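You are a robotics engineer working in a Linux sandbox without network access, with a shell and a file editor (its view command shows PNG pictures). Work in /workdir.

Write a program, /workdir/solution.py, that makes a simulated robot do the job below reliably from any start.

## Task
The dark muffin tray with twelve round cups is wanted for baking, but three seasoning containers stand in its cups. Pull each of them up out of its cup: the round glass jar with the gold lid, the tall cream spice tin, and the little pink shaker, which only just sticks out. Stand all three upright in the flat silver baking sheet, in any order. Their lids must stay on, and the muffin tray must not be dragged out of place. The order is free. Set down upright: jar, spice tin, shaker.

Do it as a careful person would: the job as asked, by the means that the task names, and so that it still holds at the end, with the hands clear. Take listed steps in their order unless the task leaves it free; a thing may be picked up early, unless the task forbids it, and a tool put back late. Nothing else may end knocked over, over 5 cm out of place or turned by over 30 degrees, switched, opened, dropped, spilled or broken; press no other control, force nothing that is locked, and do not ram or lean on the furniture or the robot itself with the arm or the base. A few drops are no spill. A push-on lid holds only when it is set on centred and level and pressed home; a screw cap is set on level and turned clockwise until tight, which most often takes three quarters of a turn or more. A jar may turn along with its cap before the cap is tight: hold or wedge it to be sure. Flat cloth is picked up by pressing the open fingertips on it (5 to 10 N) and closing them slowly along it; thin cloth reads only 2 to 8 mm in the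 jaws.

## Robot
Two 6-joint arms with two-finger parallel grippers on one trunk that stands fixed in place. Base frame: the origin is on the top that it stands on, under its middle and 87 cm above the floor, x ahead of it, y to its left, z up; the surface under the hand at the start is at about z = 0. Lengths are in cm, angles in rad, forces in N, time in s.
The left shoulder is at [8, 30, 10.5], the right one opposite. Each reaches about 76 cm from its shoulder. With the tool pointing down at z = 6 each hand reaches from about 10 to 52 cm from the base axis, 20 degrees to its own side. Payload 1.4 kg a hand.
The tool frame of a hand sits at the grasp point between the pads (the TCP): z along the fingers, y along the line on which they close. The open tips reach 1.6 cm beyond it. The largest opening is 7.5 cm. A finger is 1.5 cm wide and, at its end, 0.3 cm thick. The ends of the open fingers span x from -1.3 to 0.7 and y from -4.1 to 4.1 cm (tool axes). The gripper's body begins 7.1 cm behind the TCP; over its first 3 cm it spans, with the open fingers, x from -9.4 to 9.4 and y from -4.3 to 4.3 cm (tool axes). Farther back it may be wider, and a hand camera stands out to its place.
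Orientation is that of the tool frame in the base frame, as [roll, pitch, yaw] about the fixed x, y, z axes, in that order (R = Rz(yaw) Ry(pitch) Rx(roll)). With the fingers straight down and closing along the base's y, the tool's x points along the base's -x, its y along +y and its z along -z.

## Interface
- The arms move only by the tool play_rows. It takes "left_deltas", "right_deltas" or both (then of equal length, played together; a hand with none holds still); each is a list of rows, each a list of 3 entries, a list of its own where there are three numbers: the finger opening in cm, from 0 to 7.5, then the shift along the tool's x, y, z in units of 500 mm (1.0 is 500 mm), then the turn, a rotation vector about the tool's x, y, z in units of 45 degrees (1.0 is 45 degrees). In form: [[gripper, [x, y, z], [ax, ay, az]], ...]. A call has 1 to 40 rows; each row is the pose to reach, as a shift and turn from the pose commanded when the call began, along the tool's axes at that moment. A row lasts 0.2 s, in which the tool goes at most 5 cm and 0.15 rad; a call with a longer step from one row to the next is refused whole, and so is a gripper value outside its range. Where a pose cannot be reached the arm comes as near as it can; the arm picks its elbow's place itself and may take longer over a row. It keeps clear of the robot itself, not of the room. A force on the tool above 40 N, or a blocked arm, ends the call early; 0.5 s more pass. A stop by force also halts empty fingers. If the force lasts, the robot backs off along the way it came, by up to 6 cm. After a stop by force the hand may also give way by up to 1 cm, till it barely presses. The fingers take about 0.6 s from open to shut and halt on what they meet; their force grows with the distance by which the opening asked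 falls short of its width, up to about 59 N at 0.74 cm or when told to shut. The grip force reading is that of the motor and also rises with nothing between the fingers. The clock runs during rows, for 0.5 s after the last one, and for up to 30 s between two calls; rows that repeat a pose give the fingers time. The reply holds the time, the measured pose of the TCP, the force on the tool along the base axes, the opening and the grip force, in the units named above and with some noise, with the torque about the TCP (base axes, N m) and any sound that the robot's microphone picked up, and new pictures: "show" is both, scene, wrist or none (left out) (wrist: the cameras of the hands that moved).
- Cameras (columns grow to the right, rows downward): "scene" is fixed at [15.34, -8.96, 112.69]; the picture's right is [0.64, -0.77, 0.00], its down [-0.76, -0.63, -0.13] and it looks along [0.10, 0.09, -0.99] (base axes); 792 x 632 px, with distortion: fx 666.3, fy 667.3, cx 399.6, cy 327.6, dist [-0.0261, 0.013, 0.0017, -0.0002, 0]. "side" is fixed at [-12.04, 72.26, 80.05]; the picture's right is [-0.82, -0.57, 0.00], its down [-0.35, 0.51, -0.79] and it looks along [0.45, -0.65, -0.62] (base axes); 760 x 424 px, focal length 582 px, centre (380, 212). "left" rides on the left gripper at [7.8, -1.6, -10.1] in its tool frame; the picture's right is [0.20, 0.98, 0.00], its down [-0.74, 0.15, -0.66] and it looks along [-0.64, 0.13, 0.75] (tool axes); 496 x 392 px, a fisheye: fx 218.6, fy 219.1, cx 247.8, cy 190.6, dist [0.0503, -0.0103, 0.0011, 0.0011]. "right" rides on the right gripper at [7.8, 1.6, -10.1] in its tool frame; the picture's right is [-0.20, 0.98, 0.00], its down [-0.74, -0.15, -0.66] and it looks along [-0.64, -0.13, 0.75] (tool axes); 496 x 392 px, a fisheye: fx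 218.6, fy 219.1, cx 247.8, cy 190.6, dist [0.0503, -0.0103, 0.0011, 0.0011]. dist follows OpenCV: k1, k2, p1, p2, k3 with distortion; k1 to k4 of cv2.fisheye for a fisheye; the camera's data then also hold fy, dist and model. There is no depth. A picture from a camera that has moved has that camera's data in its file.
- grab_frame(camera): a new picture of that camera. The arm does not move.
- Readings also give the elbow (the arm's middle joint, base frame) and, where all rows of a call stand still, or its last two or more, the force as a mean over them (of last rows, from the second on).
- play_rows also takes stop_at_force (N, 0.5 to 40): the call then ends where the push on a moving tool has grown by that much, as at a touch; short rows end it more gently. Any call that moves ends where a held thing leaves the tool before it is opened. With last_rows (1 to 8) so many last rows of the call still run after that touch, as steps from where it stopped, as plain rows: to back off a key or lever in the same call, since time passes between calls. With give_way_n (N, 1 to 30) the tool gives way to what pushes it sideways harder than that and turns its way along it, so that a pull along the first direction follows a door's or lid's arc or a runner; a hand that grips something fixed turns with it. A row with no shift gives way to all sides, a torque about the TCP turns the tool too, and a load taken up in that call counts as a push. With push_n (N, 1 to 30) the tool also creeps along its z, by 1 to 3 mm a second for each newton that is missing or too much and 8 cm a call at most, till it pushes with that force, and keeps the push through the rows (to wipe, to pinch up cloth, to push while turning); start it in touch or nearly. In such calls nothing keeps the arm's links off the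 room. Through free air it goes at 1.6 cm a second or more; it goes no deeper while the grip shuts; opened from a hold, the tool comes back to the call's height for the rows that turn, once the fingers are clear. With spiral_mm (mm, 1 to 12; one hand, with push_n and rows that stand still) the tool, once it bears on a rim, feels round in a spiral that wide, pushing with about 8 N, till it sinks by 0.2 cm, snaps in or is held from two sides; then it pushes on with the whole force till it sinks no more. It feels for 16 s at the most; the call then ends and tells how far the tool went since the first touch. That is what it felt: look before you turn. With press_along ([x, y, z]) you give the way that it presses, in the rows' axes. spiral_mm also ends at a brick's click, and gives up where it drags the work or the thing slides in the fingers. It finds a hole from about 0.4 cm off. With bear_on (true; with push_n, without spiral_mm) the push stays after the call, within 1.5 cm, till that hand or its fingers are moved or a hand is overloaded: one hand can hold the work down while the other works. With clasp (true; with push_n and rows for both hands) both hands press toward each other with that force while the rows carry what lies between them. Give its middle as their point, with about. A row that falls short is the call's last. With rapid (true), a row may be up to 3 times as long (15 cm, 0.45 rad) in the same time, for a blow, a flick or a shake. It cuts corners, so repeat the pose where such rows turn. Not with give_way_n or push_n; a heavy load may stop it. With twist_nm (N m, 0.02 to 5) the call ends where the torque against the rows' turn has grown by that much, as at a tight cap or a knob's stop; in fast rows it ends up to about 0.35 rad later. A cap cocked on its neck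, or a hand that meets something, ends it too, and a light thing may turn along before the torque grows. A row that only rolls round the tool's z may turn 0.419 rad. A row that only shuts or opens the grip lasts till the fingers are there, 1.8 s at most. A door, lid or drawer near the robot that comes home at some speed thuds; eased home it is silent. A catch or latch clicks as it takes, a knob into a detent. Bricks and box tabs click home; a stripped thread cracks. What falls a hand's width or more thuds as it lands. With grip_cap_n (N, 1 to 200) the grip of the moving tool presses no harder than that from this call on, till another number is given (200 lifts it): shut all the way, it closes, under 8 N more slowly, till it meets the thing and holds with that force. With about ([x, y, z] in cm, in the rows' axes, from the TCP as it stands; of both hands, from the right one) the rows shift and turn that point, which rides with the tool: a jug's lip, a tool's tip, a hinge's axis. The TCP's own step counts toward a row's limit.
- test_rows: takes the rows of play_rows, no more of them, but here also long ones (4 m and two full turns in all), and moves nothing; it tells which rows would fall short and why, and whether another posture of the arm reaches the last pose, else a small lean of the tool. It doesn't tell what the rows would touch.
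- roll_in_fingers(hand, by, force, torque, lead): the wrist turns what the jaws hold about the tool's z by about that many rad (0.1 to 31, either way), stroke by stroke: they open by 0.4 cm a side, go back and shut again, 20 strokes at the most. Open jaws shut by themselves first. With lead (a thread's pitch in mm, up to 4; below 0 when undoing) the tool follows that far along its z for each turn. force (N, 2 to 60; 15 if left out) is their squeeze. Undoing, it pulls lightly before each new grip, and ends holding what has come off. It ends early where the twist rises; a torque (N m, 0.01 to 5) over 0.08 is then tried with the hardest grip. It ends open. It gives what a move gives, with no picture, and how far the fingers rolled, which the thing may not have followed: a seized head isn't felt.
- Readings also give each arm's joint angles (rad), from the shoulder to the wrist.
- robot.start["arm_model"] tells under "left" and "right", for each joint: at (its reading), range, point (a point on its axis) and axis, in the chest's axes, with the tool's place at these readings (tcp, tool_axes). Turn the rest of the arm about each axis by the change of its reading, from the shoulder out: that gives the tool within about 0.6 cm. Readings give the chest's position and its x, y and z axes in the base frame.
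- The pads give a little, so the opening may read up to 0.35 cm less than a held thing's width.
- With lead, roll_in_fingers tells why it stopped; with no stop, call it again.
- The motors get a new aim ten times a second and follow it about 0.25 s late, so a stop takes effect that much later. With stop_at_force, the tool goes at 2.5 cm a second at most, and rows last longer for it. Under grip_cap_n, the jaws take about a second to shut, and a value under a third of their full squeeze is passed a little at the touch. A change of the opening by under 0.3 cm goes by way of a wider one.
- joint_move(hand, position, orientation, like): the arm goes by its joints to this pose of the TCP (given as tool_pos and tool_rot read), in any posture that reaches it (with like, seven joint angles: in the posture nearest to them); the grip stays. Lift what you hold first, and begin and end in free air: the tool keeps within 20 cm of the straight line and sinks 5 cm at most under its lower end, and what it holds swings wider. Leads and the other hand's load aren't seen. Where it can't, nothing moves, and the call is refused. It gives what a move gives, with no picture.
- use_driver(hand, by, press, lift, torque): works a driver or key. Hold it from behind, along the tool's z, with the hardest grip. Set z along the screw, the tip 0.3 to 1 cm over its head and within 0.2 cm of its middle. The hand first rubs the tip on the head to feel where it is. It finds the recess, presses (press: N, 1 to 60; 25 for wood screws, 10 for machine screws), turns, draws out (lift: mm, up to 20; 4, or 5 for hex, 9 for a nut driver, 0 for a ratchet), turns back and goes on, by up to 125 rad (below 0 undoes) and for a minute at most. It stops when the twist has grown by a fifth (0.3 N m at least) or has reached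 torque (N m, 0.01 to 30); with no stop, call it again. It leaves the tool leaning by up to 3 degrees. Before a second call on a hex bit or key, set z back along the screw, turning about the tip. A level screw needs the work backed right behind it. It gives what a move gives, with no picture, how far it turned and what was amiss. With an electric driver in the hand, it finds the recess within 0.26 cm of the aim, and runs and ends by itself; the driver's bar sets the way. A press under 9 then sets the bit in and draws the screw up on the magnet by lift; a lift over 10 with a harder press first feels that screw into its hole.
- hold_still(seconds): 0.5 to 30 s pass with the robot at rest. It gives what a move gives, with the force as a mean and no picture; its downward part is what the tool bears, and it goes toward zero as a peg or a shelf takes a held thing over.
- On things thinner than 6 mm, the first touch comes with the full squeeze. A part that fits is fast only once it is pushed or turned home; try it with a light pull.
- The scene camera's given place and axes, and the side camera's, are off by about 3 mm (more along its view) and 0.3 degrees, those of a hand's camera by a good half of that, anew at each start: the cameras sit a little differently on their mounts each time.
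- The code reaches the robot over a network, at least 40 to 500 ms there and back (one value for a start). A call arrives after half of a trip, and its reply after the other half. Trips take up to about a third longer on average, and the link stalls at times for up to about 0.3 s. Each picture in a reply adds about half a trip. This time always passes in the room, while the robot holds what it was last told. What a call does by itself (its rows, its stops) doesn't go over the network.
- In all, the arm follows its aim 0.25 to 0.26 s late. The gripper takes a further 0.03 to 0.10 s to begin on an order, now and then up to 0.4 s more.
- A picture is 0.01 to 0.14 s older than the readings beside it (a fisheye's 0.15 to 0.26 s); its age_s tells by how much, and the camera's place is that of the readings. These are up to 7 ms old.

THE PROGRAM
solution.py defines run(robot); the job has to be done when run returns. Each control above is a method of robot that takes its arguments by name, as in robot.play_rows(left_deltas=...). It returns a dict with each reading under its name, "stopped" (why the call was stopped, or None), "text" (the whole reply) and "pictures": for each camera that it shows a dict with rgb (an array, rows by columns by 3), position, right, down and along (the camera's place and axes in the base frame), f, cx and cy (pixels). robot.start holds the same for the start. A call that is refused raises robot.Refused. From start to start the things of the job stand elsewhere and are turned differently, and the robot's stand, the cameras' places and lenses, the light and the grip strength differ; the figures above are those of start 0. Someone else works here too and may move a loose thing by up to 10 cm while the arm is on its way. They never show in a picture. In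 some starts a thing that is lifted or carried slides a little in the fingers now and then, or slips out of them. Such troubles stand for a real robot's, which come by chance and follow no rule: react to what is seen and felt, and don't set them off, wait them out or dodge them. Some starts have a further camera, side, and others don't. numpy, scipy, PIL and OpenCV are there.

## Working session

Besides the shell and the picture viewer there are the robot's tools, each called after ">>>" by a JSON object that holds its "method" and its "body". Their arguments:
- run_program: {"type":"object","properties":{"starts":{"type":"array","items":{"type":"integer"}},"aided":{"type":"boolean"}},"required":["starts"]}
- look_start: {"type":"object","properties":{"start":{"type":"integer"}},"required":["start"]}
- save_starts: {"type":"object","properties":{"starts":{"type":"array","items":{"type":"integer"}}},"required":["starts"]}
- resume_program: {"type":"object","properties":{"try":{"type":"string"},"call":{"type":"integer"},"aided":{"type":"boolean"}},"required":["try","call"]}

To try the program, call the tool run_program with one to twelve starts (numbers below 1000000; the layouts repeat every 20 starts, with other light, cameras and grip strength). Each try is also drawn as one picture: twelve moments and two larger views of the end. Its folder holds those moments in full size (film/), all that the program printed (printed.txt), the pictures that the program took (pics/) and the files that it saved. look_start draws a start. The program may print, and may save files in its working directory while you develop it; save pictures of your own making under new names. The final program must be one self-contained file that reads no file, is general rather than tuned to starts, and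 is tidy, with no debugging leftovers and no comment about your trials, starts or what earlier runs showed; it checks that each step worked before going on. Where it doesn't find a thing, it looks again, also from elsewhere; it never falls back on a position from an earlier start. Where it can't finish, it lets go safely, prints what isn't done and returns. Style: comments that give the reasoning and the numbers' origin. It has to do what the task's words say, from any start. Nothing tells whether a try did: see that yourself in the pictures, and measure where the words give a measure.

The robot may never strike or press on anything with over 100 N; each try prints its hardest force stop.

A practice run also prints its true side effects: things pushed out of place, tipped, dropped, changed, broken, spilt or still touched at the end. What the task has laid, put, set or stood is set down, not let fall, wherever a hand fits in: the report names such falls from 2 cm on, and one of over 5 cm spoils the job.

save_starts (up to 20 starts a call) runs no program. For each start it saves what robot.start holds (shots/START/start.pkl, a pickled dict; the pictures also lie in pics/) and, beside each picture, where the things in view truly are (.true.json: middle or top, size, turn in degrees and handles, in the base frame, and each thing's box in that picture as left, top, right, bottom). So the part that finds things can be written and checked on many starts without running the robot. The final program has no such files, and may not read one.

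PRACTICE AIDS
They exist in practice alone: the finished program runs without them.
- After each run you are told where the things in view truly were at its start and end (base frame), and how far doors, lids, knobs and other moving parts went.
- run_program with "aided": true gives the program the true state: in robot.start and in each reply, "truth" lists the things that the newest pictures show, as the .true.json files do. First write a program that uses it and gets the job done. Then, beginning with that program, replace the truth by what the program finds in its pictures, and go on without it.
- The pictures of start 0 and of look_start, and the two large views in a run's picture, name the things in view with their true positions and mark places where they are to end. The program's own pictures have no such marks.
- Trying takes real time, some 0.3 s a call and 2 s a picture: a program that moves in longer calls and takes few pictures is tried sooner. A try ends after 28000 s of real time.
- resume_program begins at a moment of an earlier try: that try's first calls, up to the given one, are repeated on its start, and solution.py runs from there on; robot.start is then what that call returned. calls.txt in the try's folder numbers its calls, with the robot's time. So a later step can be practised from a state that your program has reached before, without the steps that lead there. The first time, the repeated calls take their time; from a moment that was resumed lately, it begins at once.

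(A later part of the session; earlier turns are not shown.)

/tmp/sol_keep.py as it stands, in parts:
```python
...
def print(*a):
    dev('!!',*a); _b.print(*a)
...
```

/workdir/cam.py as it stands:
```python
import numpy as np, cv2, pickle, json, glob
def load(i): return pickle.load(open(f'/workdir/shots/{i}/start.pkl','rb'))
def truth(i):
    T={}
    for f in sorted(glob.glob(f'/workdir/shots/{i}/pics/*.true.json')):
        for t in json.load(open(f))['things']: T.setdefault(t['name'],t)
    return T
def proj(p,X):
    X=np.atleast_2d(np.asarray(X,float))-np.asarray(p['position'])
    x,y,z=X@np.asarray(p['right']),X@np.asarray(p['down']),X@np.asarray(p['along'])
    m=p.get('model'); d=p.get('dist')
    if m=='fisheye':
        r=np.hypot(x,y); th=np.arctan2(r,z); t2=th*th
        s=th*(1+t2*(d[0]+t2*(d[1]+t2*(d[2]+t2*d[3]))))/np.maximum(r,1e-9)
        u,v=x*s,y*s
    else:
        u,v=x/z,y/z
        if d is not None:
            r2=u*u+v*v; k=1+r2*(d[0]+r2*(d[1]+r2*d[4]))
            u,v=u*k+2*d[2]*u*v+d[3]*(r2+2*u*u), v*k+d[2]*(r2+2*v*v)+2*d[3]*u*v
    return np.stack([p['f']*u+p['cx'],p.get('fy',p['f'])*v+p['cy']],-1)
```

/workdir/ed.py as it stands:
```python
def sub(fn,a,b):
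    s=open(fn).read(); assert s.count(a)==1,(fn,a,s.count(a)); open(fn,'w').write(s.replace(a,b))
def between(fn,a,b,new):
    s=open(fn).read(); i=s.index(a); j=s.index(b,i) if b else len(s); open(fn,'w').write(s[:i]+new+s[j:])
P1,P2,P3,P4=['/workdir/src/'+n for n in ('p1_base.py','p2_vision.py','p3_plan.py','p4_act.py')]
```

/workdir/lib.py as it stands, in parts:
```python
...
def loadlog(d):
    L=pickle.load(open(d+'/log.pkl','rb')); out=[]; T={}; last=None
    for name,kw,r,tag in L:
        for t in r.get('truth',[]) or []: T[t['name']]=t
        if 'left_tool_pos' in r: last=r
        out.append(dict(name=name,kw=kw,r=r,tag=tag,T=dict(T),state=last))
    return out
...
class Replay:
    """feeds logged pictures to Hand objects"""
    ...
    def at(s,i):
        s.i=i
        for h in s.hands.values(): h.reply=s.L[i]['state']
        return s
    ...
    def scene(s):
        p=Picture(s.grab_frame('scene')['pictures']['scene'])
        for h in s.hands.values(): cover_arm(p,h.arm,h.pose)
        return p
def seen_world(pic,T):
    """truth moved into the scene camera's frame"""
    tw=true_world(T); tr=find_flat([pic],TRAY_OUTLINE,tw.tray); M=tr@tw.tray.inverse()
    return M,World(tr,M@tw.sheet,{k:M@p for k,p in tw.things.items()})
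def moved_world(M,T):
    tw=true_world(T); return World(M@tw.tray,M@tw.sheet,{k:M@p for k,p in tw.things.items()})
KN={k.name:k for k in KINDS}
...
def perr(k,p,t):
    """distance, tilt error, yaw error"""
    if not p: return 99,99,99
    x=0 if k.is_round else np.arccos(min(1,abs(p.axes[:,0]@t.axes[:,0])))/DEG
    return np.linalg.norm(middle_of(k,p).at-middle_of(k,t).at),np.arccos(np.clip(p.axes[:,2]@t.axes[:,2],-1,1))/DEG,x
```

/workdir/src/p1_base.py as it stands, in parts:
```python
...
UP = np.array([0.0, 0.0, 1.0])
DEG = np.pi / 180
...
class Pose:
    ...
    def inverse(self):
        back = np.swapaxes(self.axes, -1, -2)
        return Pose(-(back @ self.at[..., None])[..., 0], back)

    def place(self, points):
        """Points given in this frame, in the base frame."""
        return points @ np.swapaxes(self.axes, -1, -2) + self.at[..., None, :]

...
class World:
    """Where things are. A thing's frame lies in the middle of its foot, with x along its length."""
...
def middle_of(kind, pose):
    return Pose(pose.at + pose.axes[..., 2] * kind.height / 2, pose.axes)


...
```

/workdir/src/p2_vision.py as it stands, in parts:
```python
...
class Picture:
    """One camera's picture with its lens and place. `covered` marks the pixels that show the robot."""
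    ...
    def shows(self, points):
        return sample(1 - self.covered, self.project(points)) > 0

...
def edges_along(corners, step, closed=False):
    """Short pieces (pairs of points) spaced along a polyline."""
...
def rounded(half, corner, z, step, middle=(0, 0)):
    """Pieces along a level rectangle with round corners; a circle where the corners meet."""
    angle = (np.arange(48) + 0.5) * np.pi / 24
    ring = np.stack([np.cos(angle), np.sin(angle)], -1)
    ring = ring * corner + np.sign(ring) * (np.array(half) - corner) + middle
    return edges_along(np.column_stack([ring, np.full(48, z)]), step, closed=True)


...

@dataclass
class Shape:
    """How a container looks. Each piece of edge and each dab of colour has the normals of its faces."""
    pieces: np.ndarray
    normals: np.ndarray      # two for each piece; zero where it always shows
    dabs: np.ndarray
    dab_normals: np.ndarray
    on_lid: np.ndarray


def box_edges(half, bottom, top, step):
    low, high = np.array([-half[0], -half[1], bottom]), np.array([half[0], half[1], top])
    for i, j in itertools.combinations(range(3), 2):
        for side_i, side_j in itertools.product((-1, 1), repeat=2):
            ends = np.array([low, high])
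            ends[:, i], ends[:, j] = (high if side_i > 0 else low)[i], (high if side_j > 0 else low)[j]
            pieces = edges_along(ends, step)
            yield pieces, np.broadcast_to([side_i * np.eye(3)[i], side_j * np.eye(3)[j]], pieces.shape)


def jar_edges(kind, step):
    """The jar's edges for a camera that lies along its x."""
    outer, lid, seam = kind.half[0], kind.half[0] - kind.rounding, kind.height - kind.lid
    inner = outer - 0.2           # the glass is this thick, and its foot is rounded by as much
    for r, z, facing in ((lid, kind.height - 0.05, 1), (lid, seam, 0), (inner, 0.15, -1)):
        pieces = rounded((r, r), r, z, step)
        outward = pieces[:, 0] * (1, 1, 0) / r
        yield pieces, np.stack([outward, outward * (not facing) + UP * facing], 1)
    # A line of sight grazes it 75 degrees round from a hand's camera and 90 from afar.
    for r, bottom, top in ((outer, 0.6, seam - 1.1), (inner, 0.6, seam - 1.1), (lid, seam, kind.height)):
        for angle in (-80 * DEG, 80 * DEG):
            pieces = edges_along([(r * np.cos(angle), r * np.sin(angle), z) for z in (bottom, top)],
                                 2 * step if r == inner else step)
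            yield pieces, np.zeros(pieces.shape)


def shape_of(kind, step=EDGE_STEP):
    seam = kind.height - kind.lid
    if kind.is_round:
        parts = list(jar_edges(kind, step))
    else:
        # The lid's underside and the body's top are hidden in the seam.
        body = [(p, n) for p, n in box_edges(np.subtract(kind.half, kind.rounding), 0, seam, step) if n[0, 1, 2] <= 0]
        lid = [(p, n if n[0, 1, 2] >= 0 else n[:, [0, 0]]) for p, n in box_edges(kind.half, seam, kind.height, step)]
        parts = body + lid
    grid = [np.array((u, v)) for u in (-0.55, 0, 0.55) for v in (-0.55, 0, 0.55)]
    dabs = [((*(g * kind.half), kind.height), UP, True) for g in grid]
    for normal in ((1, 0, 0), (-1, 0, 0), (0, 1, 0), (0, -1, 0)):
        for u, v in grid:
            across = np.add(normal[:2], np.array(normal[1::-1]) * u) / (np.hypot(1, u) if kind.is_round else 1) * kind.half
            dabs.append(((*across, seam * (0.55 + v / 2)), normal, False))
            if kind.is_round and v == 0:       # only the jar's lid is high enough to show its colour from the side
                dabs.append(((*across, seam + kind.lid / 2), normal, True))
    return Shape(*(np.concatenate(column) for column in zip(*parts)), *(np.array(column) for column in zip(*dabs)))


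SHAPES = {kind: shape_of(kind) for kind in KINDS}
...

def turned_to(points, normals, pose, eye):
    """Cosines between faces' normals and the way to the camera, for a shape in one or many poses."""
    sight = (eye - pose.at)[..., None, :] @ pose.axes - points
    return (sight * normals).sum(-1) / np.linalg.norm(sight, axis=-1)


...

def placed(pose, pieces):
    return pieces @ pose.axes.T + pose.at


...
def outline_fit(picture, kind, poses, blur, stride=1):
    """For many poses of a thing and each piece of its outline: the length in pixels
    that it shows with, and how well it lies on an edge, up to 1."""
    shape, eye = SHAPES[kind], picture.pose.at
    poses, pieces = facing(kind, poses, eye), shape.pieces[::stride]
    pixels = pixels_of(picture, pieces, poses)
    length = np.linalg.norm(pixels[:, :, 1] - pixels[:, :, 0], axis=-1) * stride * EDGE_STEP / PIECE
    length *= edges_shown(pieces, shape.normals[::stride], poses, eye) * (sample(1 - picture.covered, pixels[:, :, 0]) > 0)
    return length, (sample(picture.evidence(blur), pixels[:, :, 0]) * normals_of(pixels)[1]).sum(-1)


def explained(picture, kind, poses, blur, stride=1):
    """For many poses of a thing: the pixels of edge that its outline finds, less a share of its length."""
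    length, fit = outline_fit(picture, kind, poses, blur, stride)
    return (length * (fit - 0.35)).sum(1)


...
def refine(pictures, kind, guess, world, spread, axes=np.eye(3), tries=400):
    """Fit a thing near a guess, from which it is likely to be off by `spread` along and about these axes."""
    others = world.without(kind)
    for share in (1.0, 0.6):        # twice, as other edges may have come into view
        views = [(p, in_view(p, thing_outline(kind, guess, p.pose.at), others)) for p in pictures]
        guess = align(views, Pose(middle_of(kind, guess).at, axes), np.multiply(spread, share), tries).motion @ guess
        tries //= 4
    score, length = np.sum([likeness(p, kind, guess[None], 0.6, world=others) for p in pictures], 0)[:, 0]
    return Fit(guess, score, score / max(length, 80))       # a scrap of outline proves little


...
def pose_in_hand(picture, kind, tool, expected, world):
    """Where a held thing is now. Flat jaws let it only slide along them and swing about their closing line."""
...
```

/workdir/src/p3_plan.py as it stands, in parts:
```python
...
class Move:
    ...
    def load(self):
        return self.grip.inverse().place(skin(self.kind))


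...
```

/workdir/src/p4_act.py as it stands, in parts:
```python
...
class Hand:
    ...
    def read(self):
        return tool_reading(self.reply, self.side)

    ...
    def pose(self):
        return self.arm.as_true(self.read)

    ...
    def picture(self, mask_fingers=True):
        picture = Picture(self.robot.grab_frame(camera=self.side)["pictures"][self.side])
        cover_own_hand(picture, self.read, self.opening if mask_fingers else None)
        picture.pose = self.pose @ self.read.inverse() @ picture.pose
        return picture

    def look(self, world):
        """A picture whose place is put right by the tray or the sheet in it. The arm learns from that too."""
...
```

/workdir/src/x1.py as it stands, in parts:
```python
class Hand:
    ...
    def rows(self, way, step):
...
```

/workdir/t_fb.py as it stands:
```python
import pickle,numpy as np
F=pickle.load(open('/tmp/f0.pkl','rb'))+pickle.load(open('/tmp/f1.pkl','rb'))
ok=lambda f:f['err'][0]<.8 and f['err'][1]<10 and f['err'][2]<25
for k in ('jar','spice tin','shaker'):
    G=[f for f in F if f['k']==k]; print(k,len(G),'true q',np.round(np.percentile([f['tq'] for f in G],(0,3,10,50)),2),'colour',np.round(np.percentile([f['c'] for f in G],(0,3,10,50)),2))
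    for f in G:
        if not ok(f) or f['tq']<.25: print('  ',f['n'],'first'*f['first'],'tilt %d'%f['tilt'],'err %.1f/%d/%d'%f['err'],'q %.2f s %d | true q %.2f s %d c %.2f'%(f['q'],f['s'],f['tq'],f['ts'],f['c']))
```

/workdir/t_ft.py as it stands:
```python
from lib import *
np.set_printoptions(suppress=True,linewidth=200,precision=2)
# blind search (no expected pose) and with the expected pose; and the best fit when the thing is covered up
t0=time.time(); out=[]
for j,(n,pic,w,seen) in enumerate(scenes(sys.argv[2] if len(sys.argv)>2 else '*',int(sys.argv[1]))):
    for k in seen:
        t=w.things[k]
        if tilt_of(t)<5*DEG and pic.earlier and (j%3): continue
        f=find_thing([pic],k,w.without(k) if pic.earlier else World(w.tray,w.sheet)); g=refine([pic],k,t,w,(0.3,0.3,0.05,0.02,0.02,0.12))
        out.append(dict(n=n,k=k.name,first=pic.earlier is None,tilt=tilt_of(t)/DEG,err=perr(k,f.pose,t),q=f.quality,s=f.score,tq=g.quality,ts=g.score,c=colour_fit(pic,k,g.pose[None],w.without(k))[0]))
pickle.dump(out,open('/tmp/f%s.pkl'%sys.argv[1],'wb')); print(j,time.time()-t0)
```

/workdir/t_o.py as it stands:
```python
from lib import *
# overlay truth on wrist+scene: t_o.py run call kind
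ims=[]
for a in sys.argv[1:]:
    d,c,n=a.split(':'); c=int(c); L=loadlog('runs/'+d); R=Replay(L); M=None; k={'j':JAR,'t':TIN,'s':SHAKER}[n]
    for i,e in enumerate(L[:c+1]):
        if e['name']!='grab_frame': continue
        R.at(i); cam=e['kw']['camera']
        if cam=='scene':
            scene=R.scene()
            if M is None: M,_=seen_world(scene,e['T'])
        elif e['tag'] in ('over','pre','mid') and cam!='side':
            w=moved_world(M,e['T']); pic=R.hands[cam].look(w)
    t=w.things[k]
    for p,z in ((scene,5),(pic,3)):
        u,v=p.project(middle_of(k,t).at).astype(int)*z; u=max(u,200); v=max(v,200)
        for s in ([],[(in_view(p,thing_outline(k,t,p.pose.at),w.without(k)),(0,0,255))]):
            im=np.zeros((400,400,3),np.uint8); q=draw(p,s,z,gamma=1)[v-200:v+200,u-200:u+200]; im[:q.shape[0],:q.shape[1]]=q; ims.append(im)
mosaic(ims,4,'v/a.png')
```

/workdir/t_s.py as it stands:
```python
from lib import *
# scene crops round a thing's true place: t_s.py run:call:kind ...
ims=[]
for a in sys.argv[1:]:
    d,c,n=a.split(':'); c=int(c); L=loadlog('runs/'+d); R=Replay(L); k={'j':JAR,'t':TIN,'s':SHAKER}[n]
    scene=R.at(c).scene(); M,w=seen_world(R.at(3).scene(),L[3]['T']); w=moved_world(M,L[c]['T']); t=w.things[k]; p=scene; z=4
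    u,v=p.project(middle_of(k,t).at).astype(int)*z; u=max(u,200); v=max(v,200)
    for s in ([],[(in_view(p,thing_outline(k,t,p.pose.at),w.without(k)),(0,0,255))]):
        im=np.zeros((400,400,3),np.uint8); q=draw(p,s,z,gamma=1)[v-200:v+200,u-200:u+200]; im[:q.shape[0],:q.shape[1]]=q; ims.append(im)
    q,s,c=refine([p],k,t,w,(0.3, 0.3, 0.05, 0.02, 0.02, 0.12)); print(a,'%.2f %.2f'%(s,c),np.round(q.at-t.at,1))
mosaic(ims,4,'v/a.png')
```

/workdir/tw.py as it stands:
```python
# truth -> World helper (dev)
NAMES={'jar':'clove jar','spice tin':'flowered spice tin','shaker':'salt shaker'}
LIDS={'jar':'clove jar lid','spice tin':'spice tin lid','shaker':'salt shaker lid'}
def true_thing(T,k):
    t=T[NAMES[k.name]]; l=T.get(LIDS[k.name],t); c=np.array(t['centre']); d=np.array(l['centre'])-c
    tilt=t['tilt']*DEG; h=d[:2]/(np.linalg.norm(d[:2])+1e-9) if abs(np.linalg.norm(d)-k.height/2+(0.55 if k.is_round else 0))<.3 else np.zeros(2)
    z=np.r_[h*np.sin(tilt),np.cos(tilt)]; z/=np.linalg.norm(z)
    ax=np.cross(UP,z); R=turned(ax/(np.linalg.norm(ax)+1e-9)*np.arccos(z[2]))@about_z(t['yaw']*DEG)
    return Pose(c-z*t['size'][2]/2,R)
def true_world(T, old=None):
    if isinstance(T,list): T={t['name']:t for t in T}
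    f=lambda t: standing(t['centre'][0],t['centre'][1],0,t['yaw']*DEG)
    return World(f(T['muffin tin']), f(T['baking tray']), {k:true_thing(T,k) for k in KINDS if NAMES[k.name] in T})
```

```bash
cd /workdir && cat > mk_held.py <<'EOF'
from lib import *
os.makedirs('dh',exist_ok=True)
for d in sys.argv[1:]:
    if os.path.exists('dh/'+d[5:]+'.pkl'): continue
    L=loadlog(d); R=Replay(L); M=None; out=[]; held=None
    for i,e in enumerate(L):
        R.at(i)
        if e['name']=='play_rows':
            h='left' if 'left_deltas' in e['kw'] else 'right'; hand=R.hands[h]; rows=e['kw'][h+'_deltas']
            if rows[0][0]>0 or hand.opening<1.5: held=None
            elif held is None and M is not None:
                w=moved_world(M,e['T']); k=min(w.things,key=lambda k:np.linalg.norm(middle_of(k,w.things[k]).at-hand.pose.at)); held=hand.pose.inverse()@w.things[k]
                held.at[1]-=middle_of(k,held).at[1]
        if e['name']!='grab_frame': continue
        cam=e['kw']['camera']
        if cam=='scene':
            if M is None: M,_=seen_world(R.scene(),e['T'])
        elif cam!='side' and e['tag'] in ('over','pre','mid'): R.hands[cam].look(moved_world(M,e['T']))
        elif cam!='side' and held is not None:
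            hand=R.hands[cam]; pic=hand.picture(False); w=moved_world(M,e['T'])
            out.append(dict(name=d[5:]+':%d'%i,k=k.name,data=e['r']['pictures'][cam],covered=cv2.imencode('.png',pic.covered)[1],pose=pic.pose,tool=hand.pose,expected=hand.pose@held,tray=w.tray,sheet=w.sheet,things={k.name:p for k,p in w.things.items()}))
    pickle.dump(out,open('dh/'+d[5:]+'.pkl','wb')); print(d,len(out),flush=True)
EOF
cat >> lib.py <<'EOF'
def helds(pattern='*'):
    for f in sorted(glob.glob('/workdir/dh/%s.pkl'%pattern)):
        for c in pickle.load(open(f,'rb')): yield c
def held_pic(c):
    p=dict(c['data']); p['rgb']=cv2.imdecode(p['rgb'],1); pic=Picture(p); pic.covered=cv2.imdecode(c['covered'],0); pic.pose=c['pose']
    return pic,KN[c['k']],World(c['tray'],c['sheet'],{KN[n]:q for n,q in c['things'].items()})
EOF
cat > t_h.py <<'EOF'
from lib import *
out=[]; t0=time.time()
C=list(helds()); sel=[]
for j,c in enumerate(C):
    k=KN[c['k']]; e=perr(k,c['expected'],c['things'][k.name])
    if j%4==0 or ((e[0]>1.3 or e[1]>8) and j%2==0): sel.append(c)
for c in sel[int(sys.argv[1])::2]:
    pic,k,w=held_pic(c); p=pose_in_hand(pic,k,c['tool'],c['expected'],w); t=w.things[k]
    out.append((c['name'],k.name,perr(k,c['expected'],t),perr(k,p,t),explained(pic,k,p[None],.8)[0]))
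pickle.dump(out,open('/tmp/h%s.pkl'%sys.argv[1],'wb')); print(len(out),time.time()-t0)
EOF
cat > t_hb.py <<'EOF'
import pickle,numpy as np
F=pickle.load(open('/tmp/h0.pkl','rb'))+pickle.load(open('/tmp/h1.pkl','rb'))
for k in ('jar','spice tin','shaker'):
    G=[f for f in F if f[1]==k]; print(k,len(G),'slid',sum(f[2][0]>1.3 or f[2][1]>8 for f in G),'mean err',np.round(np.mean([f[3] for f in G],0),2),'expl',np.round(np.percentile([f[4] for f in G],(0,5,50))))
    print('   ',' '.join('%s(%.1f/%d>%.1f/%d e%d)'%(f[0].replace('_start','_'),*f[2][:2],*f[3][:2],f[4]) for f in G if f[3][0]>1.3 or f[3][1]>8))
EOF
export OMP_NUM_THREADS=1 OPENBLAS_NUM_THREADS=1; D=$(ls -d runs/011* runs/015* runs/016*); (python3 mk_held.py $(echo "$D" | awk 'NR%2') > /tmp/g1 2>&1 & python3 mk_held.py $(echo "$D" | awk 'NR%2==0') > /tmp/g2 2>&1; wait); cat /tmp/g1 /tmp/g2 | tr '\n' ' ';  (python3 t_h.py 0 & python3 t_h.py 1; wait); python3 t_hb.py
```

```text
runs/011_start19 23 runs/011_start24 17 runs/011_start4 9 runs/011_start64 21 runs/016_start100 15 runs/016_start103 14 runs/016_start105 16 runs/016_start107 17 runs/016_start109 15 runs/011_start2 15 runs/011_start39 15 runs/011_start44 23 runs/015_start1 16 runs/016_start102 16 runs/016_start104 14 runs/016_start106 14 runs/016_start108 13 runs/016_start110 19 43 15.70621395111084
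44 15.811596155166626
jar 36 slid 11 mean err [0.6  2.62 0.  ] expl [-20.  75. 234.]
    011_19:302(3.7/1>3.0/0 e260) 011_19:249(3.4/33>3.8/31 e-19)
spice tin 35 slid 15 mean err [0.81 1.8  1.87] expl [ 80.  93. 185.]
    011_39:32(1.8/1>1.4/1 e214)
shaker 16 slid 0 mean err [0.44 2.26 2.12] expl [125. 129. 156.]
    
```

```bash
cd /workdir && cat > /tmp/e.py <<'EOF'
exec(open('/workdir/ed.py').read())
between(P2,'@dataclass\nclass Shape','def shape_of(','''@dataclass
class Shape:
    """How a container looks: pieces of edge, and dabs of colour."""
    pieces: np.ndarray
    normals: np.ndarray      # of the two faces that end in a piece, as long as these are wide; zero where it always shows
    dabs: np.ndarray
    dab_normals: np.ndarray
    on_lid: np.ndarray


def box_edges(half, height, step):
    low, high = np.array([-half[0], -half[1], 0]), np.array([half[0], half[1], height])
    for i, j in itertools.combinations(range(3), 2):
        for side_i, side_j in itertools.product((-1, 1), repeat=2):
            ends = np.array([low, high])
            ends[:, i], ends[:, j] = (high if side_i > 0 else low)[i], (high if side_j > 0 else low)[j]
            pieces = edges_along(ends, step)
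            normals = side_i * (high - low)[j] * np.eye(3)[i], side_j * (high - low)[i] * np.eye(3)[j]
            yield pieces, np.broadcast_to(normals, pieces.shape)


def can_edges(kind, step):
    """The edges of the tin or the shaker: the body's, those of the lid's top, and the seam between."""
    for pieces, normals in box_edges(np.subtract(kind.half, kind.rounding), kind.height, step):
        if normals[0, 1, 2] <= 0:
            yield pieces, normals
    for pieces, normals in box_edges(kind.half, kind.height, step):
        if normals[0, 1, 2] > 0:
            yield pieces, normals
            yield pieces - UP * kind.lid, normals[:, [0, 0]] * kind.lid / kind.height


def jar_edges(kind, step):
    """The jar's edges for a camera that lies along its x."""
    outer, lid, seam = kind.half[0], kind.half[0] - kind.rounding, kind.height - kind.lid
    inner = outer - 0.2           # the glass is this thick, and its foot is rounded by as much
    for r, z, facing in ((lid, kind.height - 0.05, 1), (lid, seam, 0), (inner, 0.15, -1)):
        pieces = rounded((r, r), r, z, step)
        side = pieces[:, 0] * (1, 1, 0) / r * (kind.height if facing else kind.lid)
        yield pieces, np.stack([side, side * (not facing) + UP * facing * 2 * r], 1)
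    # A line of sight grazes it 75 degrees round from a hand's camera and 90 from afar.
    for r, bottom, top in ((outer, 0.6, seam - 1.1), (inner, 0.6, seam - 1.1), (lid, seam, kind.height)):
        for angle in (-80 * DEG, 80 * DEG):
            pieces = edges_along([(r * np.cos(angle), r * np.sin(angle), z) for z in (bottom, top)],
                                 2 * step if r == inner else step)
            yield pieces, np.zeros(pieces.shape)


''')
between(P2,'    if kind.is_round:\n        parts = list(jar_edges','    grid = [np.array((u, v))','''    parts = jar_edges(kind, step) if kind.is_round else can_edges(kind, step)
''')
between(P2,'def turned_to(','def placed(','''def sight_lines(points, pose, picture):
    """The ways from a shape's points to the camera, in the shape's axes, for one or many poses."""
    return (picture.pose.at - pose.at)[..., None, :] @ pose.axes - points


def edges_shown(pieces, normals, pose, picture):
    """An edge shows where a face that ends in it looks toward the camera. A face that shows only
    a pixel or two wide counts as turned away, or its two edges would both claim one line in the picture."""
    sight = sight_lines(pieces[:, 0], pose, picture)
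    widths = picture.focal[0] * np.maximum(*((sight * normals[:, k]).sum(-1) for k in (0, 1))) / (sight ** 2).sum(-1)
    return (widths > WIDTH) | ~normals.any((1, 2))


WIDTH = float(os.environ.get('W', 2.5))


def thing_outline(kind, pose, picture):
    """The edges that a thing turns to a camera, in the base frame."""
    shape, pose = SHAPES[kind], facing(kind, pose, picture.pose.at)
    return placed(pose, shape.pieces[edges_shown(shape.pieces, shape.normals, pose, picture)])


''')
sub(P2,'''    shape, eye = SHAPES[kind], picture.pose.at
    poses, pieces = facing(kind, poses, eye), shape.pieces[::stride]''','''    shape = SHAPES[kind]
    poses, pieces = facing(kind, poses, picture.pose.at), shape.pieces[::stride]''')
sub(P2,"edges_shown(pieces, shape.normals[::stride], poses, eye)","edges_shown(pieces, shape.normals[::stride], poses, picture)")
sub(P2,'''    shape, eye = SHAPES[kind], picture.pose.at
    poses = facing(kind, poses, eye)
    dabs = poses.place(shape.dabs)
    weight = np.maximum(turned_to(shape.dabs, shape.dab_normals, poses, eye) - 0.25, 0) * picture.shows(dabs)
''','''    shape, poses = SHAPES[kind], facing(kind, poses, picture.pose.at)
    dabs, sight = poses.place(shape.dabs), sight_lines(shape.dabs, poses, picture)
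    weight = np.maximum((sight * shape.dab_normals).sum(-1) / np.linalg.norm(sight, axis=-1) - 0.25, 0) * picture.shows(dabs)
''')
sub(P2,"thing_outline(kind, guess, p.pose.at)","thing_outline(kind, guess, p)")
EOF
python3 /tmp/e.py; sed -i 's/thing_outline(k,t,p.pose.at)/thing_outline(k,t,p)/' t_s.py t_o.py; export OMP_NUM_THREADS=1 OPENBLAS_NUM_THREADS=1; for W in 2.5 4; do export W; (python3 t_h.py 0 & python3 t_h.py 1; wait); python3 t_hb.py; done; export W=2.5;  (python3 t_ft.py 0 > /tmp/g1 2>&1 & python3 t_ft.py 1 > /tmp/g2 2>&1; wait); cat /tmp/g1 /tmp/g2; python3 t_fb.py
```

```text
43 15.543560981750488
44 15.98907470703125
jar 36 slid 11 mean err [0.72 2.36 0.  ] expl [-46.  73. 236.]
    011_19:302(3.7/1>3.0/0 e260) 011_19:249(3.4/33>3.1/20 e57) 011_19:342(5.3/2>5.4/3 e-46)
spice tin 35 slid 15 mean err [0.84 1.89 1.97] expl [ 84.  94. 175.]
    011_39:32(1.8/1>1.4/1 e206) 011_2:62(1.6/5>1.4/6 e123)
shaker 16 slid 0 mean err [0.45 2.3  2.17] expl [122. 125. 153.]
    
44 15.455515623092651
43 15.558162689208984
jar 36 slid 11 mean err [0.58 2.3  0.  ] expl [ 59.  76. 235.]
    011_19:302(3.7/1>3.0/0 e259) 011_19:249(3.4/33>3.1/20 e58)
spice tin 35 slid 15 mean err [0.84 1.89 1.96] expl [ 84.  94. 183.]
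    011_39:32(1.8/1>1.4/1 e207) 011_2:62(1.6/5>1.4/7 e211)
shaker 16 slid 0 mean err [0.45 2.3  2.17] expl [122. 125. 153.]
    
99 392.43955993652344
83 323.46197390556335
jar 101 true q [0.28 0.4  0.42 0.56] colour [0.8  0.82 0.89 1.  ]
spice tin 107 true q [-0.08  0.1   0.37  0.49] colour [0.48 0.77 1.   1.  ]
   005_start4:172  tilt 0 err 0.2/0/7 q 0.07 s 14 | true q 0.08 s 21 c 1.00
   011_start4:22  tilt 88 err 0.0/0/70 q 0.44 s 130 | true q 0.11 s 43 c 0.48
   011_start4:176  tilt 88 err 0.1/0/71 q 0.44 s 127 | true q 0.10 s 41 c 0.49
   011_start4:346  tilt 88 err 0.1/0/71 q 0.43 s 127 | true q 0.10 s 40 c 0.49
   016_start110:48  tilt 88 err 0.1/178/1 q 0.57 s 134 | true q 0.58 s 155 c 1.00
   016_start110:91  tilt 88 err 0.1/178/1 q 0.56 s 134 | true q 0.58 s 156 c 1.00
   007_start19:110  tilt 0 err 5.1/9/15 q 0.10 s 17 | true q -0.08 s -18 c 0.72
   011_start39:217  tilt 0 err 0.2/0/0 q 0.23 s 36 | true q 0.23 s 44 c 1.00
shaker 98 true q [-0.07  0.13  0.37  0.53] colour [0. 1. 1. 1.]
   004_start13:3 first tilt 0 err 0.5/11/8 q 0.54 s 45 | true q 0.41 s 45 c 1.00
   004_start13:34  tilt 0 err 0.5/11/8 q 0.54 s 44 | true q 0.44 s 47 c 1.00
   005_start4:172  tilt 0 err 1.2/64/64 q 0.40 s 56 | true q -0.07 s -8 c 0.00
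   010_start22:3 first tilt 0 err 1.7/20/20 q 0.58 s 37 | true q 0.37 s 39 c 1.00
   011_start4:346  tilt 0 err 0.4/0/0 q 0.04 s 4 | true q 0.10 s 13 c 1.00
   004_start11:65  tilt 0 err 0.2/0/14 q 0.04 s 3 | true q 0.07 s 8 c 0.98
   007_start17:29  tilt 0 err 0.2/0/1 q 0.15 s 12 | true q 0.15 s 15 c 1.00
   007_start19:110  tilt 0 err 0.2/0/8 q 0.12 s 13 | true q 0.13 s 18 c 1.00
   007_start4:55  tilt 0 err 0.1/0/5 q 0.21 s 26 | true q 0.21 s 34 c 1.00
   010_start39:3 first tilt 0 err 2.0/19/19 q 0.56 s 35 | true q 0.38 s 39 c 1.00
   016_start107:3 first tilt 0 err 2.6/0/0 q 0.61 s 43 | true q 0.53 s 42 c 1.00
```

```bash
cd /workdir && cat build.sh && wc -l src/*.py && cat src/p1_base.py
```

```text
#!/bin/bash
# build.sh dev|final
cd /workdir
if [ "$1" = final ]; then for f in src/p?_*.py; do grep -v '# DEV$' $f; echo; echo; done | sed -e :a -e '/^\n*$/{$d;N;ba' -e '}' > solution.py
else for f in src/p?_*.py tw.py src/dev.py $2; do cat $f; echo; echo; done > solution.py; fi
python3 -c "import ast;ast.parse(open('solution.py').read())" && wc -l solution.py
    35 src/dev.py
   363 src/p1_base.py
   575 src/p2_vision.py
   267 src/p3_plan.py
   458 src/p4_act.py
    19 src/rec.py
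   104 src/x1.py
    25 src/x2.py
    32 src/x3.py
    52 src/x4.py
    38 src/x5.py
  1968 total
"""Move the jar, the spice tin and the shaker from the muffin tray to the baking sheet.

Lengths are in cm, angles in rad, forces in N; places are in the base frame.
"""
import itertools
from contextlib import contextmanager
from dataclasses import dataclass, field, replace
from functools import cached_property

import cv2
import numpy as np
from scipy.ndimage import gaussian_filter1d, maximum_filter1d, median_filter, uniform_filter1d
from scipy.spatial.transform import Rotation, Slerp

UP = np.array([0.0, 0.0, 1.0])
DEG = np.pi / 180

# ------------------------------------------------------------------ the things

# Measured sizes of the muffin tray (four by three conical cups) and of the baking sheet.
TRAY_HALF, TRAY_CORNER, TRAY_TOP = (17.5, 13.25), 2.5, 3.3
CUPS = np.array([(u, v) for u in (-12, -4, 4, 12) for v in (-8.25, 0, 8.25)])
CUP_RIM, CUP_SEAT = 3.5, 3.0       # the jar and the tin are too wide to sink below the seat
CUP_WALL = (2.5, 3.05, CUP_RIM), (0.4, CUP_SEAT, TRAY_TOP)      # radii and their heights
SHEET_HALF, SHEET_CORNER, SHEET_TOP = (19.5, 13.5), 2.3, 1.8
SHEET_FLOOR_HALF, SHEET_FLOOR = (17.75, 11.75), 0.4
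SHEET_WALL = (-1.75, -1.4, -0.6), (SHEET_FLOOR, 0.7, SHEET_TOP)      # distances from its outer edge and their heights


@dataclass(frozen=True, eq=False)
class Kind:
    name: str
    half: tuple        # half length and half width of the body
    height: float      # with the lid
    lid: float         # height of the lid
    rounding: float    # rounded edges show this far inside the box or the cylinder
    is_round: bool
    hold: float        # the pads pinch it this high over its foot
    short: float       # and this far short of its axis
    play: float        # how much wider than the body the jaws open on the way in
    lean: float        # best lean of the fingers from straight down


# The pads reach 2.5 to 3 cm up from where they pinch, and they pop a push-on lid if they bear on it.
# So the tin is held low, with nearly 3 cm to slide before they meet its brim, and with their middle on its
# axis so that it slides without swinging. The shaker is held deep in its cup, by steep fingers that fit in
# beside it. The jar is held at the height of its weight, with its lid just clear of the gripper's body.
JAR = Kind("jar", (3.1, 3.1), 10.2, 1.2, 0.1, True, 5.0, 0.0, 1.3, 45 * DEG)
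TIN = Kind("spice tin", (2.5, 1.75), 9.6, 0.5, 0.1, False, 3.2, 0.75, 3.0, 30 * DEG)
SHAKER = Kind("shaker", (1.7, 1.4), 4.7, 0.5, 0.0, False, 1.7, -0.1, 0.9, 15 * DEG)
KINDS = (JAR, TIN, SHAKER)


def about_z(angle):
    """Rotation matrices about the vertical."""
    cos, sin = np.cos(angle), np.sin(angle)
    return np.stack([cos, -sin, 0 * cos, sin, cos, 0 * cos, 0 * cos, 0 * cos, 0 * cos + 1], -1).reshape(np.shape(angle) + (3, 3))


def turned(rotvec):
    return Rotation.from_rotvec(np.reshape(rotvec, (-1, 3))).as_matrix().reshape(np.shape(rotvec) + (3,))


def turn_between(start, end):
    """Rotation vector, in base axes, that takes the axes `start` to `end`."""
    return Rotation.from_matrix(end @ start.T).as_rotvec()


def wrap(angle):
    return (angle + np.pi) % (2 * np.pi) - np.pi


@dataclass
class Pose:
    """A place and axes (columns). Both may have leading dimensions, for many poses at once."""
    at: np.ndarray
    axes: np.ndarray

    def __getitem__(self, index):
        return Pose(self.at[index], self.axes[index])

    def __matmul__(self, other):
        return Pose(self.at + (self.axes @ other.at[..., None])[..., 0], self.axes @ other.axes)

    def inverse(self):
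        back = np.swapaxes(self.axes, -1, -2)
        return Pose(-(back @ self.at[..., None])[..., 0], back)

    def place(self, points):
        """Points given in this frame, in the base frame."""
        return points @ np.swapaxes(self.axes, -1, -2) + self.at[..., None, :]

    def local(self, points):
        """Points of the base frame, in this (single) frame."""
        return (points - self.at) @ self.axes

    def shifted(self, by):
        return Pose(self.at + by, self.axes)

    def backed(self, by):
        """Moved back along its own z."""
        return Pose(self.at - by * self.axes[..., 2], self.axes)

    @property
    def yaw(self):
        return np.arctan2(self.axes[..., 1, 0], self.axes[..., 0, 0])


def standing(x, y, z, yaw):
    x, y, z, yaw = np.broadcast_arrays(x, y, z, yaw)
    return Pose(np.stack([x, y, z], -1).astype(float), about_z(yaw))


def leaning(at, heading, lean):
    """Tool poses whose jaws close level and whose fingers lean from straight down toward `heading`."""
    heading, lean, _ = np.broadcast_arrays(heading, lean, np.asarray(at)[..., 0])
    ch, sh, cl, sl = np.cos(heading), np.sin(heading), np.cos(lean), np.sin(lean)
    columns = ([-cl * ch, -cl * sh, -sl], [-sh, ch, 0 * ch], [sl * ch, sl * sh, -cl])
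    axes = np.stack([np.stack(c, -1) for c in columns], -1)
    return Pose(np.broadcast_to(at, heading.shape + (3,)).astype(float), axes)


NOWHERE = standing(-1000, 0, 0, 0)       # for what has not been seen yet


def close_to(pose, other, distance, angle):
    return np.linalg.norm(pose.at - other.at) < distance and np.linalg.norm(turn_between(pose.axes, other.axes)) < angle


@dataclass
class World:
    """Where things are. A thing's frame lies in the middle of its foot, with x along its length."""
    tray: Pose
    sheet: Pose
    things: dict = field(default_factory=dict)

    def without(self, kind):
        return replace(self, things={k: p for k, p in self.things.items() if k is not kind})

    def with_thing(self, kind, pose):
        return replace(self, things={**self.things, kind: pose})

    def with_flats(self, tray, sheet):
        """The tray and the sheet in new places. What stands on them goes along."""
        things = dict(self.things)
        for before, now, half in ((self.tray, tray, TRAY_HALF), (self.sheet, sheet, SHEET_HALF)):
            things.update({kind: now @ before.inverse() @ pose for kind, pose in self.things.items()
                           if outside(before.local(pose.at), half) < 0})
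        return World(tray, sheet, things)


def outside(points, half):
    """Distance of points from a rectangle round the origin, negative inside."""
    dx, dy = np.abs(points[..., 0]) - half[0], np.abs(points[..., 1]) - half[1]
    return joined(dx, dy)


def joined(a, b):
    """Signed distance from a body, given the signed distances along two crossing directions."""
    return np.hypot(np.maximum(a, 0), np.maximum(b, 0)) + np.minimum(np.maximum(a, b), 0)


def from_thing(kind, pose, points):
    q = pose.local(points)
    side = np.hypot(q[..., 0], q[..., 1]) - kind.half[0] if kind.is_round else outside(q, kind.half)
    return joined(side, np.abs(q[..., 2] - kind.height / 2) - kind.height / 2)


def skin(kind, rings=5):
    """Rings of eight points round a thing, from its foot to its top."""
    angle = np.arange(8) * np.pi / 4
    ring = np.stack([np.cos(angle), np.sin(angle)], -1)
    ring = (ring if kind.is_round else np.round(ring)) * kind.half
    return np.array([(x, y, z) for z in np.linspace(0, kind.height, rings) for x, y in ring])


def middle_of(kind, pose):
    return Pose(pose.at + pose.axes[..., 2] * kind.height / 2, pose.axes)


def tilt_of(pose):
    return np.arccos(np.clip(pose.axes[..., 2, 2], -1, 1))


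def from_ground(world, points):
    """Distance from the counter, the sheet's rim and the tray, the latter taken as a solid block."""
    z = points[..., 2]
    tray = joined(outside(world.tray.local(points), TRAY_HALF), z - TRAY_TOP)
    rim_half = (SHEET_HALF[0] - SHEET_FLOOR_HALF[0]) / 2
    rim = joined(np.abs(outside(world.sheet.local(points), SHEET_HALF) + rim_half) - rim_half, z - SHEET_TOP)
    return np.minimum(np.minimum(tray, rim), z - SHEET_FLOOR)


def ground_height(world, points):
    """What a thing comes to rest on under these points."""
    in_tray, off_sheet = world.tray.local(points), outside(world.sheet.local(points), SHEET_HALF)
    column = np.clip(np.floor(in_tray[..., 0] / 8) * 8 + 4, -12, 12)
    row = np.clip(np.round(in_tray[..., 1] / 8.25), -1, 1) * 8.25
    off_cup = np.hypot(in_tray[..., 0] - column, in_tray[..., 1] - row)
    return np.select([off_sheet < 0, outside(in_tray, TRAY_HALF) < 0], [np.interp(off_sheet, *SHEET_WALL), np.interp(off_cup, *CUP_WALL)])


def let_down(kind, middles, world):
    """Poses of a thing, given those of its middle, moved straight down or up till it touches the ground."""
    poses = middles.backed(kind.height / 2)
    points = poses.place(skin(kind, 11))
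    return poses.shifted(UP * (ground_height(world, points) - points[..., 2]).max(-1)[..., None])


def settled(kind, poses, world):
    """Many poses, each let down and tipped step by step to where its middle lies lowest: where it would rest.

    What has an end in a cup is only let down, as it may be wedged there at any angle.
    """
    middles, rows = middle_of(kind, poses), np.arange(len(poses.at))
    points = let_down(kind, middles, world).place(skin(kind))
    loose = ~((points[..., 2] < TRAY_TOP - 0.05) & (outside(world.tray.local(points), TRAY_HALF) < 0)).any(1)
    for step in np.array([16, 16, 16, 8, 8, 4, 2, 1]) * DEG:
        level = np.swapaxes(middles.axes, 1, 2) * (1, 1, 0)      # it tips about those of its axes that lie level
        tips = turned(step * loose[:, None, None] * np.concatenate([0 * level[:, :1], level, -level], 1))
        trials = middle_of(kind, let_down(kind, Pose(middles.at[:, None], tips @ middles.axes[:, None]), world))
        middles = trials[rows, (trials.at[..., 2] + 0.01 * (np.arange(7) > 0)).argmin(1)]
    return middles.backed(kind.height / 2)


def from_things(world, points):
    gap = np.full(points.shape[:-1], np.inf)
    for kind, pose in world.things.items():
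        gap = np.minimum(gap, from_thing(kind, pose, points))
    return gap


# ------------------------------------------------------------------ the arms

FULL_OPENING = 7.5
FINGER_TIPS = 1.6      # beyond the TCP
PINCH = 0.9            # the pads press hardest near their tips, this far beyond the TCP
MAST_RADIUS, SHOULDER_RADIUS = 5.5, 6.0      # the trunk at the origin and the arms' own mounts


def finger_corners(opening):
    """The corners of each finger and points along its outer edge, in tool axes."""
    one = np.array([(0.7, 0, 1.6), (-1.3, 0, 1.6), (-1.3, 0.3, 1.6), *np.linspace((0.7, 0.3, 1.6), (0.7, 1.2, -1.5), 12),
                    (0.7, 3.1, -5.6), (0.7, 2.8, -7.1), (0.7, 0, -7.1), (-7.5, 0, -7.1)]) + (0, opening / 2, 0)
    return np.array([one, one * (1, -1, 1)])


def tool_reading(reply, side):
    return Pose(np.array(reply[f"{side}_tool_pos"]), Rotation.from_euler("xyz", reply[f"{side}_tool_rot"]).as_matrix())


class Linkage:
    """One arm: a base turn, three parallel pitch joints, a wrist yaw and a roll whose axes cross."""

    def __init__(self, side, start):
        model, chest = start["arm_model"][side], np.array(start["chest position"])
        point, axis = np.array(model["point"]) + chest, np.array(model["axis"])
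        self.side, self.sign = side, 1 if side == "left" else -1
        self.base = point[0, :2]
        self.shoulder = np.linalg.norm(point[1, :2] - self.base), point[1, 2]
        forearm = point[4] - point[3]
        cross = point[6] + axis[6] * ((point[5] - point[6]) @ axis[6])
        self.links = [np.linalg.norm(v) for v in (point[3] - point[1], forearm, cross - point[4])]
        self.cross = np.array(model["tool_axes"]) @ (cross - model["tcp"] - chest)
        # The forearm is cranked: it does not point the way that the joint readings add up to.
        self.crank = model["at"][1] + model["at"][3] - np.arctan2(np.linalg.norm(forearm[:2]), forearm[2])
        self.limits = np.array(model["range"])[[1, 3, 4, 5, 6]]
        # The readings err as if each joint's zero were off by a degree or two, and besides by small
        # shifts of the base and of the tool. These twelve numbers are learnt from the hand's camera.
        self.offsets = np.zeros(12)
        self.doubt = np.diag(np.square([1.7 * DEG] * 6 + [0.7, 0.7, 0.15] + [0.2] * 3))
        self.home = self.joint_motions(tool_reading(start, side))[:3]

    def bearing(self, at):
        return np.arctan2(at[..., 1] - self.base[1], at[..., 0] - self.base[0])

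    def distance(self, at):
        return np.linalg.norm(at[..., :2] - self.base, axis=-1)

    def solve(self, tool):
        """For tool poses: the reserve to the limits of reach (cm), the wrist's yaw and the joints' places."""
        upper, fore, short = self.links
        cross = tool.at + tool.axes @ self.cross
        bearing = self.bearing(cross)
        out = about_z(bearing)[..., 0]
        across = np.cross(UP, out)
        x, z = tool.axes[..., 0], tool.axes[..., 2]
        yaw = np.arcsin(np.clip((z * across).sum(-1), -1, 1))
        pitch = np.arctan2((z * out).sum(-1), z[..., 2]) % (2 * np.pi)

        def pointing(angle):
            return out * np.sin(angle)[..., None] + UP * np.cos(angle)[..., None]

        shoulder = np.append(self.base, self.shoulder[1]) + out * self.shoulder[0]
        wrist = cross - short * pointing(pitch)
        span = np.linalg.norm(wrist - shoulder, axis=-1)
        bend = np.arccos(np.clip((span ** 2 - upper ** 2 - fore ** 2) / (2 * upper * fore), -1, 1))
        raised = (np.arctan2(((wrist - shoulder) * out).sum(-1), (wrist - shoulder)[..., 2])
                  - np.arctan2(fore * np.sin(bend), upper + fore * np.cos(bend)))
        unrolled = np.cross(across, pointing(pitch))
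        roll = np.arctan2((x * np.cross(z, unrolled)).sum(-1), (x * unrolled).sum(-1))
        joints = np.stack([raised, bend + self.crank, pitch - raised - bend - self.crank, yaw + np.pi / 2, roll], -1)
        to_limit = np.minimum(joints - self.limits[:, 0], self.limits[:, 1] - joints).min(-1)
        # An angle counts by the arc that it moves the tool through, on a lever of about 15 cm.
        reserve = np.minimum(upper + fore - span, 15 * np.minimum(to_limit, 110 * DEG - np.abs(bearing)))
        return reserve, yaw, np.stack([shoulder, shoulder + upper * pointing(raised), wrist, cross], -2)

    def joint_motions(self, tool):
        """The tool's shift and turn (rows) for a small turn of each joint (columns)."""
        shoulder, elbow, wrist, cross = np.moveaxis(self.solve(tool)[2], -2, 0)
        across = about_z(self.bearing(cross))[..., 1]
        base = 0 * cross + np.append(self.base, 0)
        axes = np.stack([0 * cross + UP, across, across, across, np.cross(across, cross - wrist) / self.links[2],
                         tool.axes[..., 2]], -2)
        levers = tool.at[..., None, :] - np.stack([base, shoulder, elbow, wrist, cross, cross], -2)
        return np.swapaxes(np.concatenate([np.cross(axes, levers), axes], -1), -1, -2)

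    def error_terms(self, tool):
        """How the tool's error depends on the offsets. Its place reads about true where the arm starts."""
        terms = np.zeros(tool.at.shape[:-1] + (6, 12))
        terms[..., :6] = self.joint_motions(tool)
        terms[..., :3, :6] -= self.home
        terms[..., :3, 6:9], terms[..., :3, 9:] = np.eye(3), tool.axes
        return terms

    def corrected(self, tool, near, sign):
        error = sign * self.error_terms(near) @ self.offsets
        return Pose(tool.at + error[..., :3], turned(error[..., 3:]) @ tool.axes)

    def as_true(self, read):
        return self.corrected(read, read, 1)

    def as_read(self, true):
        return self.corrected(true, self.corrected(true, true, -1), -1)

    def learn(self, read, error, information):
        """A Kalman update by the error that is left at this pose, as the hand's camera has measured it."""
        # Sag and friction add about a millimetre and a third of a degree from one pose to the next.
        self.doubt = self.doubt + np.diag(np.square([0.2 * DEG] * 6 + [0.1] * 6))
        terms = self.error_terms(read)
        self.doubt = np.linalg.inv(np.linalg.inv(self.doubt) + terms.T @ information @ terms)
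        self.offsets = self.offsets + self.doubt @ terms.T @ information @ error

    def hand_balls(self):
        """Balls (x, y, z, radius in tool axes) that cover the gripper's body, its motor and its camera."""
        body = [(x, y, -8.6, 1.7) for x in (0, -4, -8) for y in (-3.3, 0, 3.3)]
        motor = [(-4.4, 0, z, 3.4) for z in (-12, -16)]
        camera = [(7.8, -1.6 * self.sign, -10.1, 2.0), (5, -1.1 * self.sign, -11.5, 1.2), (2, -0.5 * self.sign, -13, 1.2)]
        return np.array(body + motor + camera)

    @staticmethod
    def finger_balls(opening):
        """The same for the fingers: thin at the tips, ribbed and broad toward the body."""
        one = np.array([(-0.3, 0.1, 0.9, 0.8), (-0.4, 0.4, -1.2, 1.0), (-0.5, 1.0, -3.6, 1.3), (-0.5, 1.6, -6.2, 1.6),
                        (-3.5, 0.3, -3.5, 1.0), (-6.5, 0.3, -6.2, 1.0)]) + (0, opening / 2, 0, 0)
        return np.concatenate([one, one * (1, -1, 1, 1)])

    @staticmethod
    def arm_balls(joints):
        """Centres and radii of balls along the upper arm, the forearm and the wrist."""
        share = np.array([0.25, 0.5, 0.75, 1.0])[:, None]
        centres = [joints[..., k, None, :] * (1 - share) + joints[..., k + 1, None, :] * share for k in range(3)]
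        return np.concatenate(centres, -2), np.array([4, 4, 4.5, 6, 5, 4, 4, 5, 4.5, 4.5, 4.5, 4.5])
```

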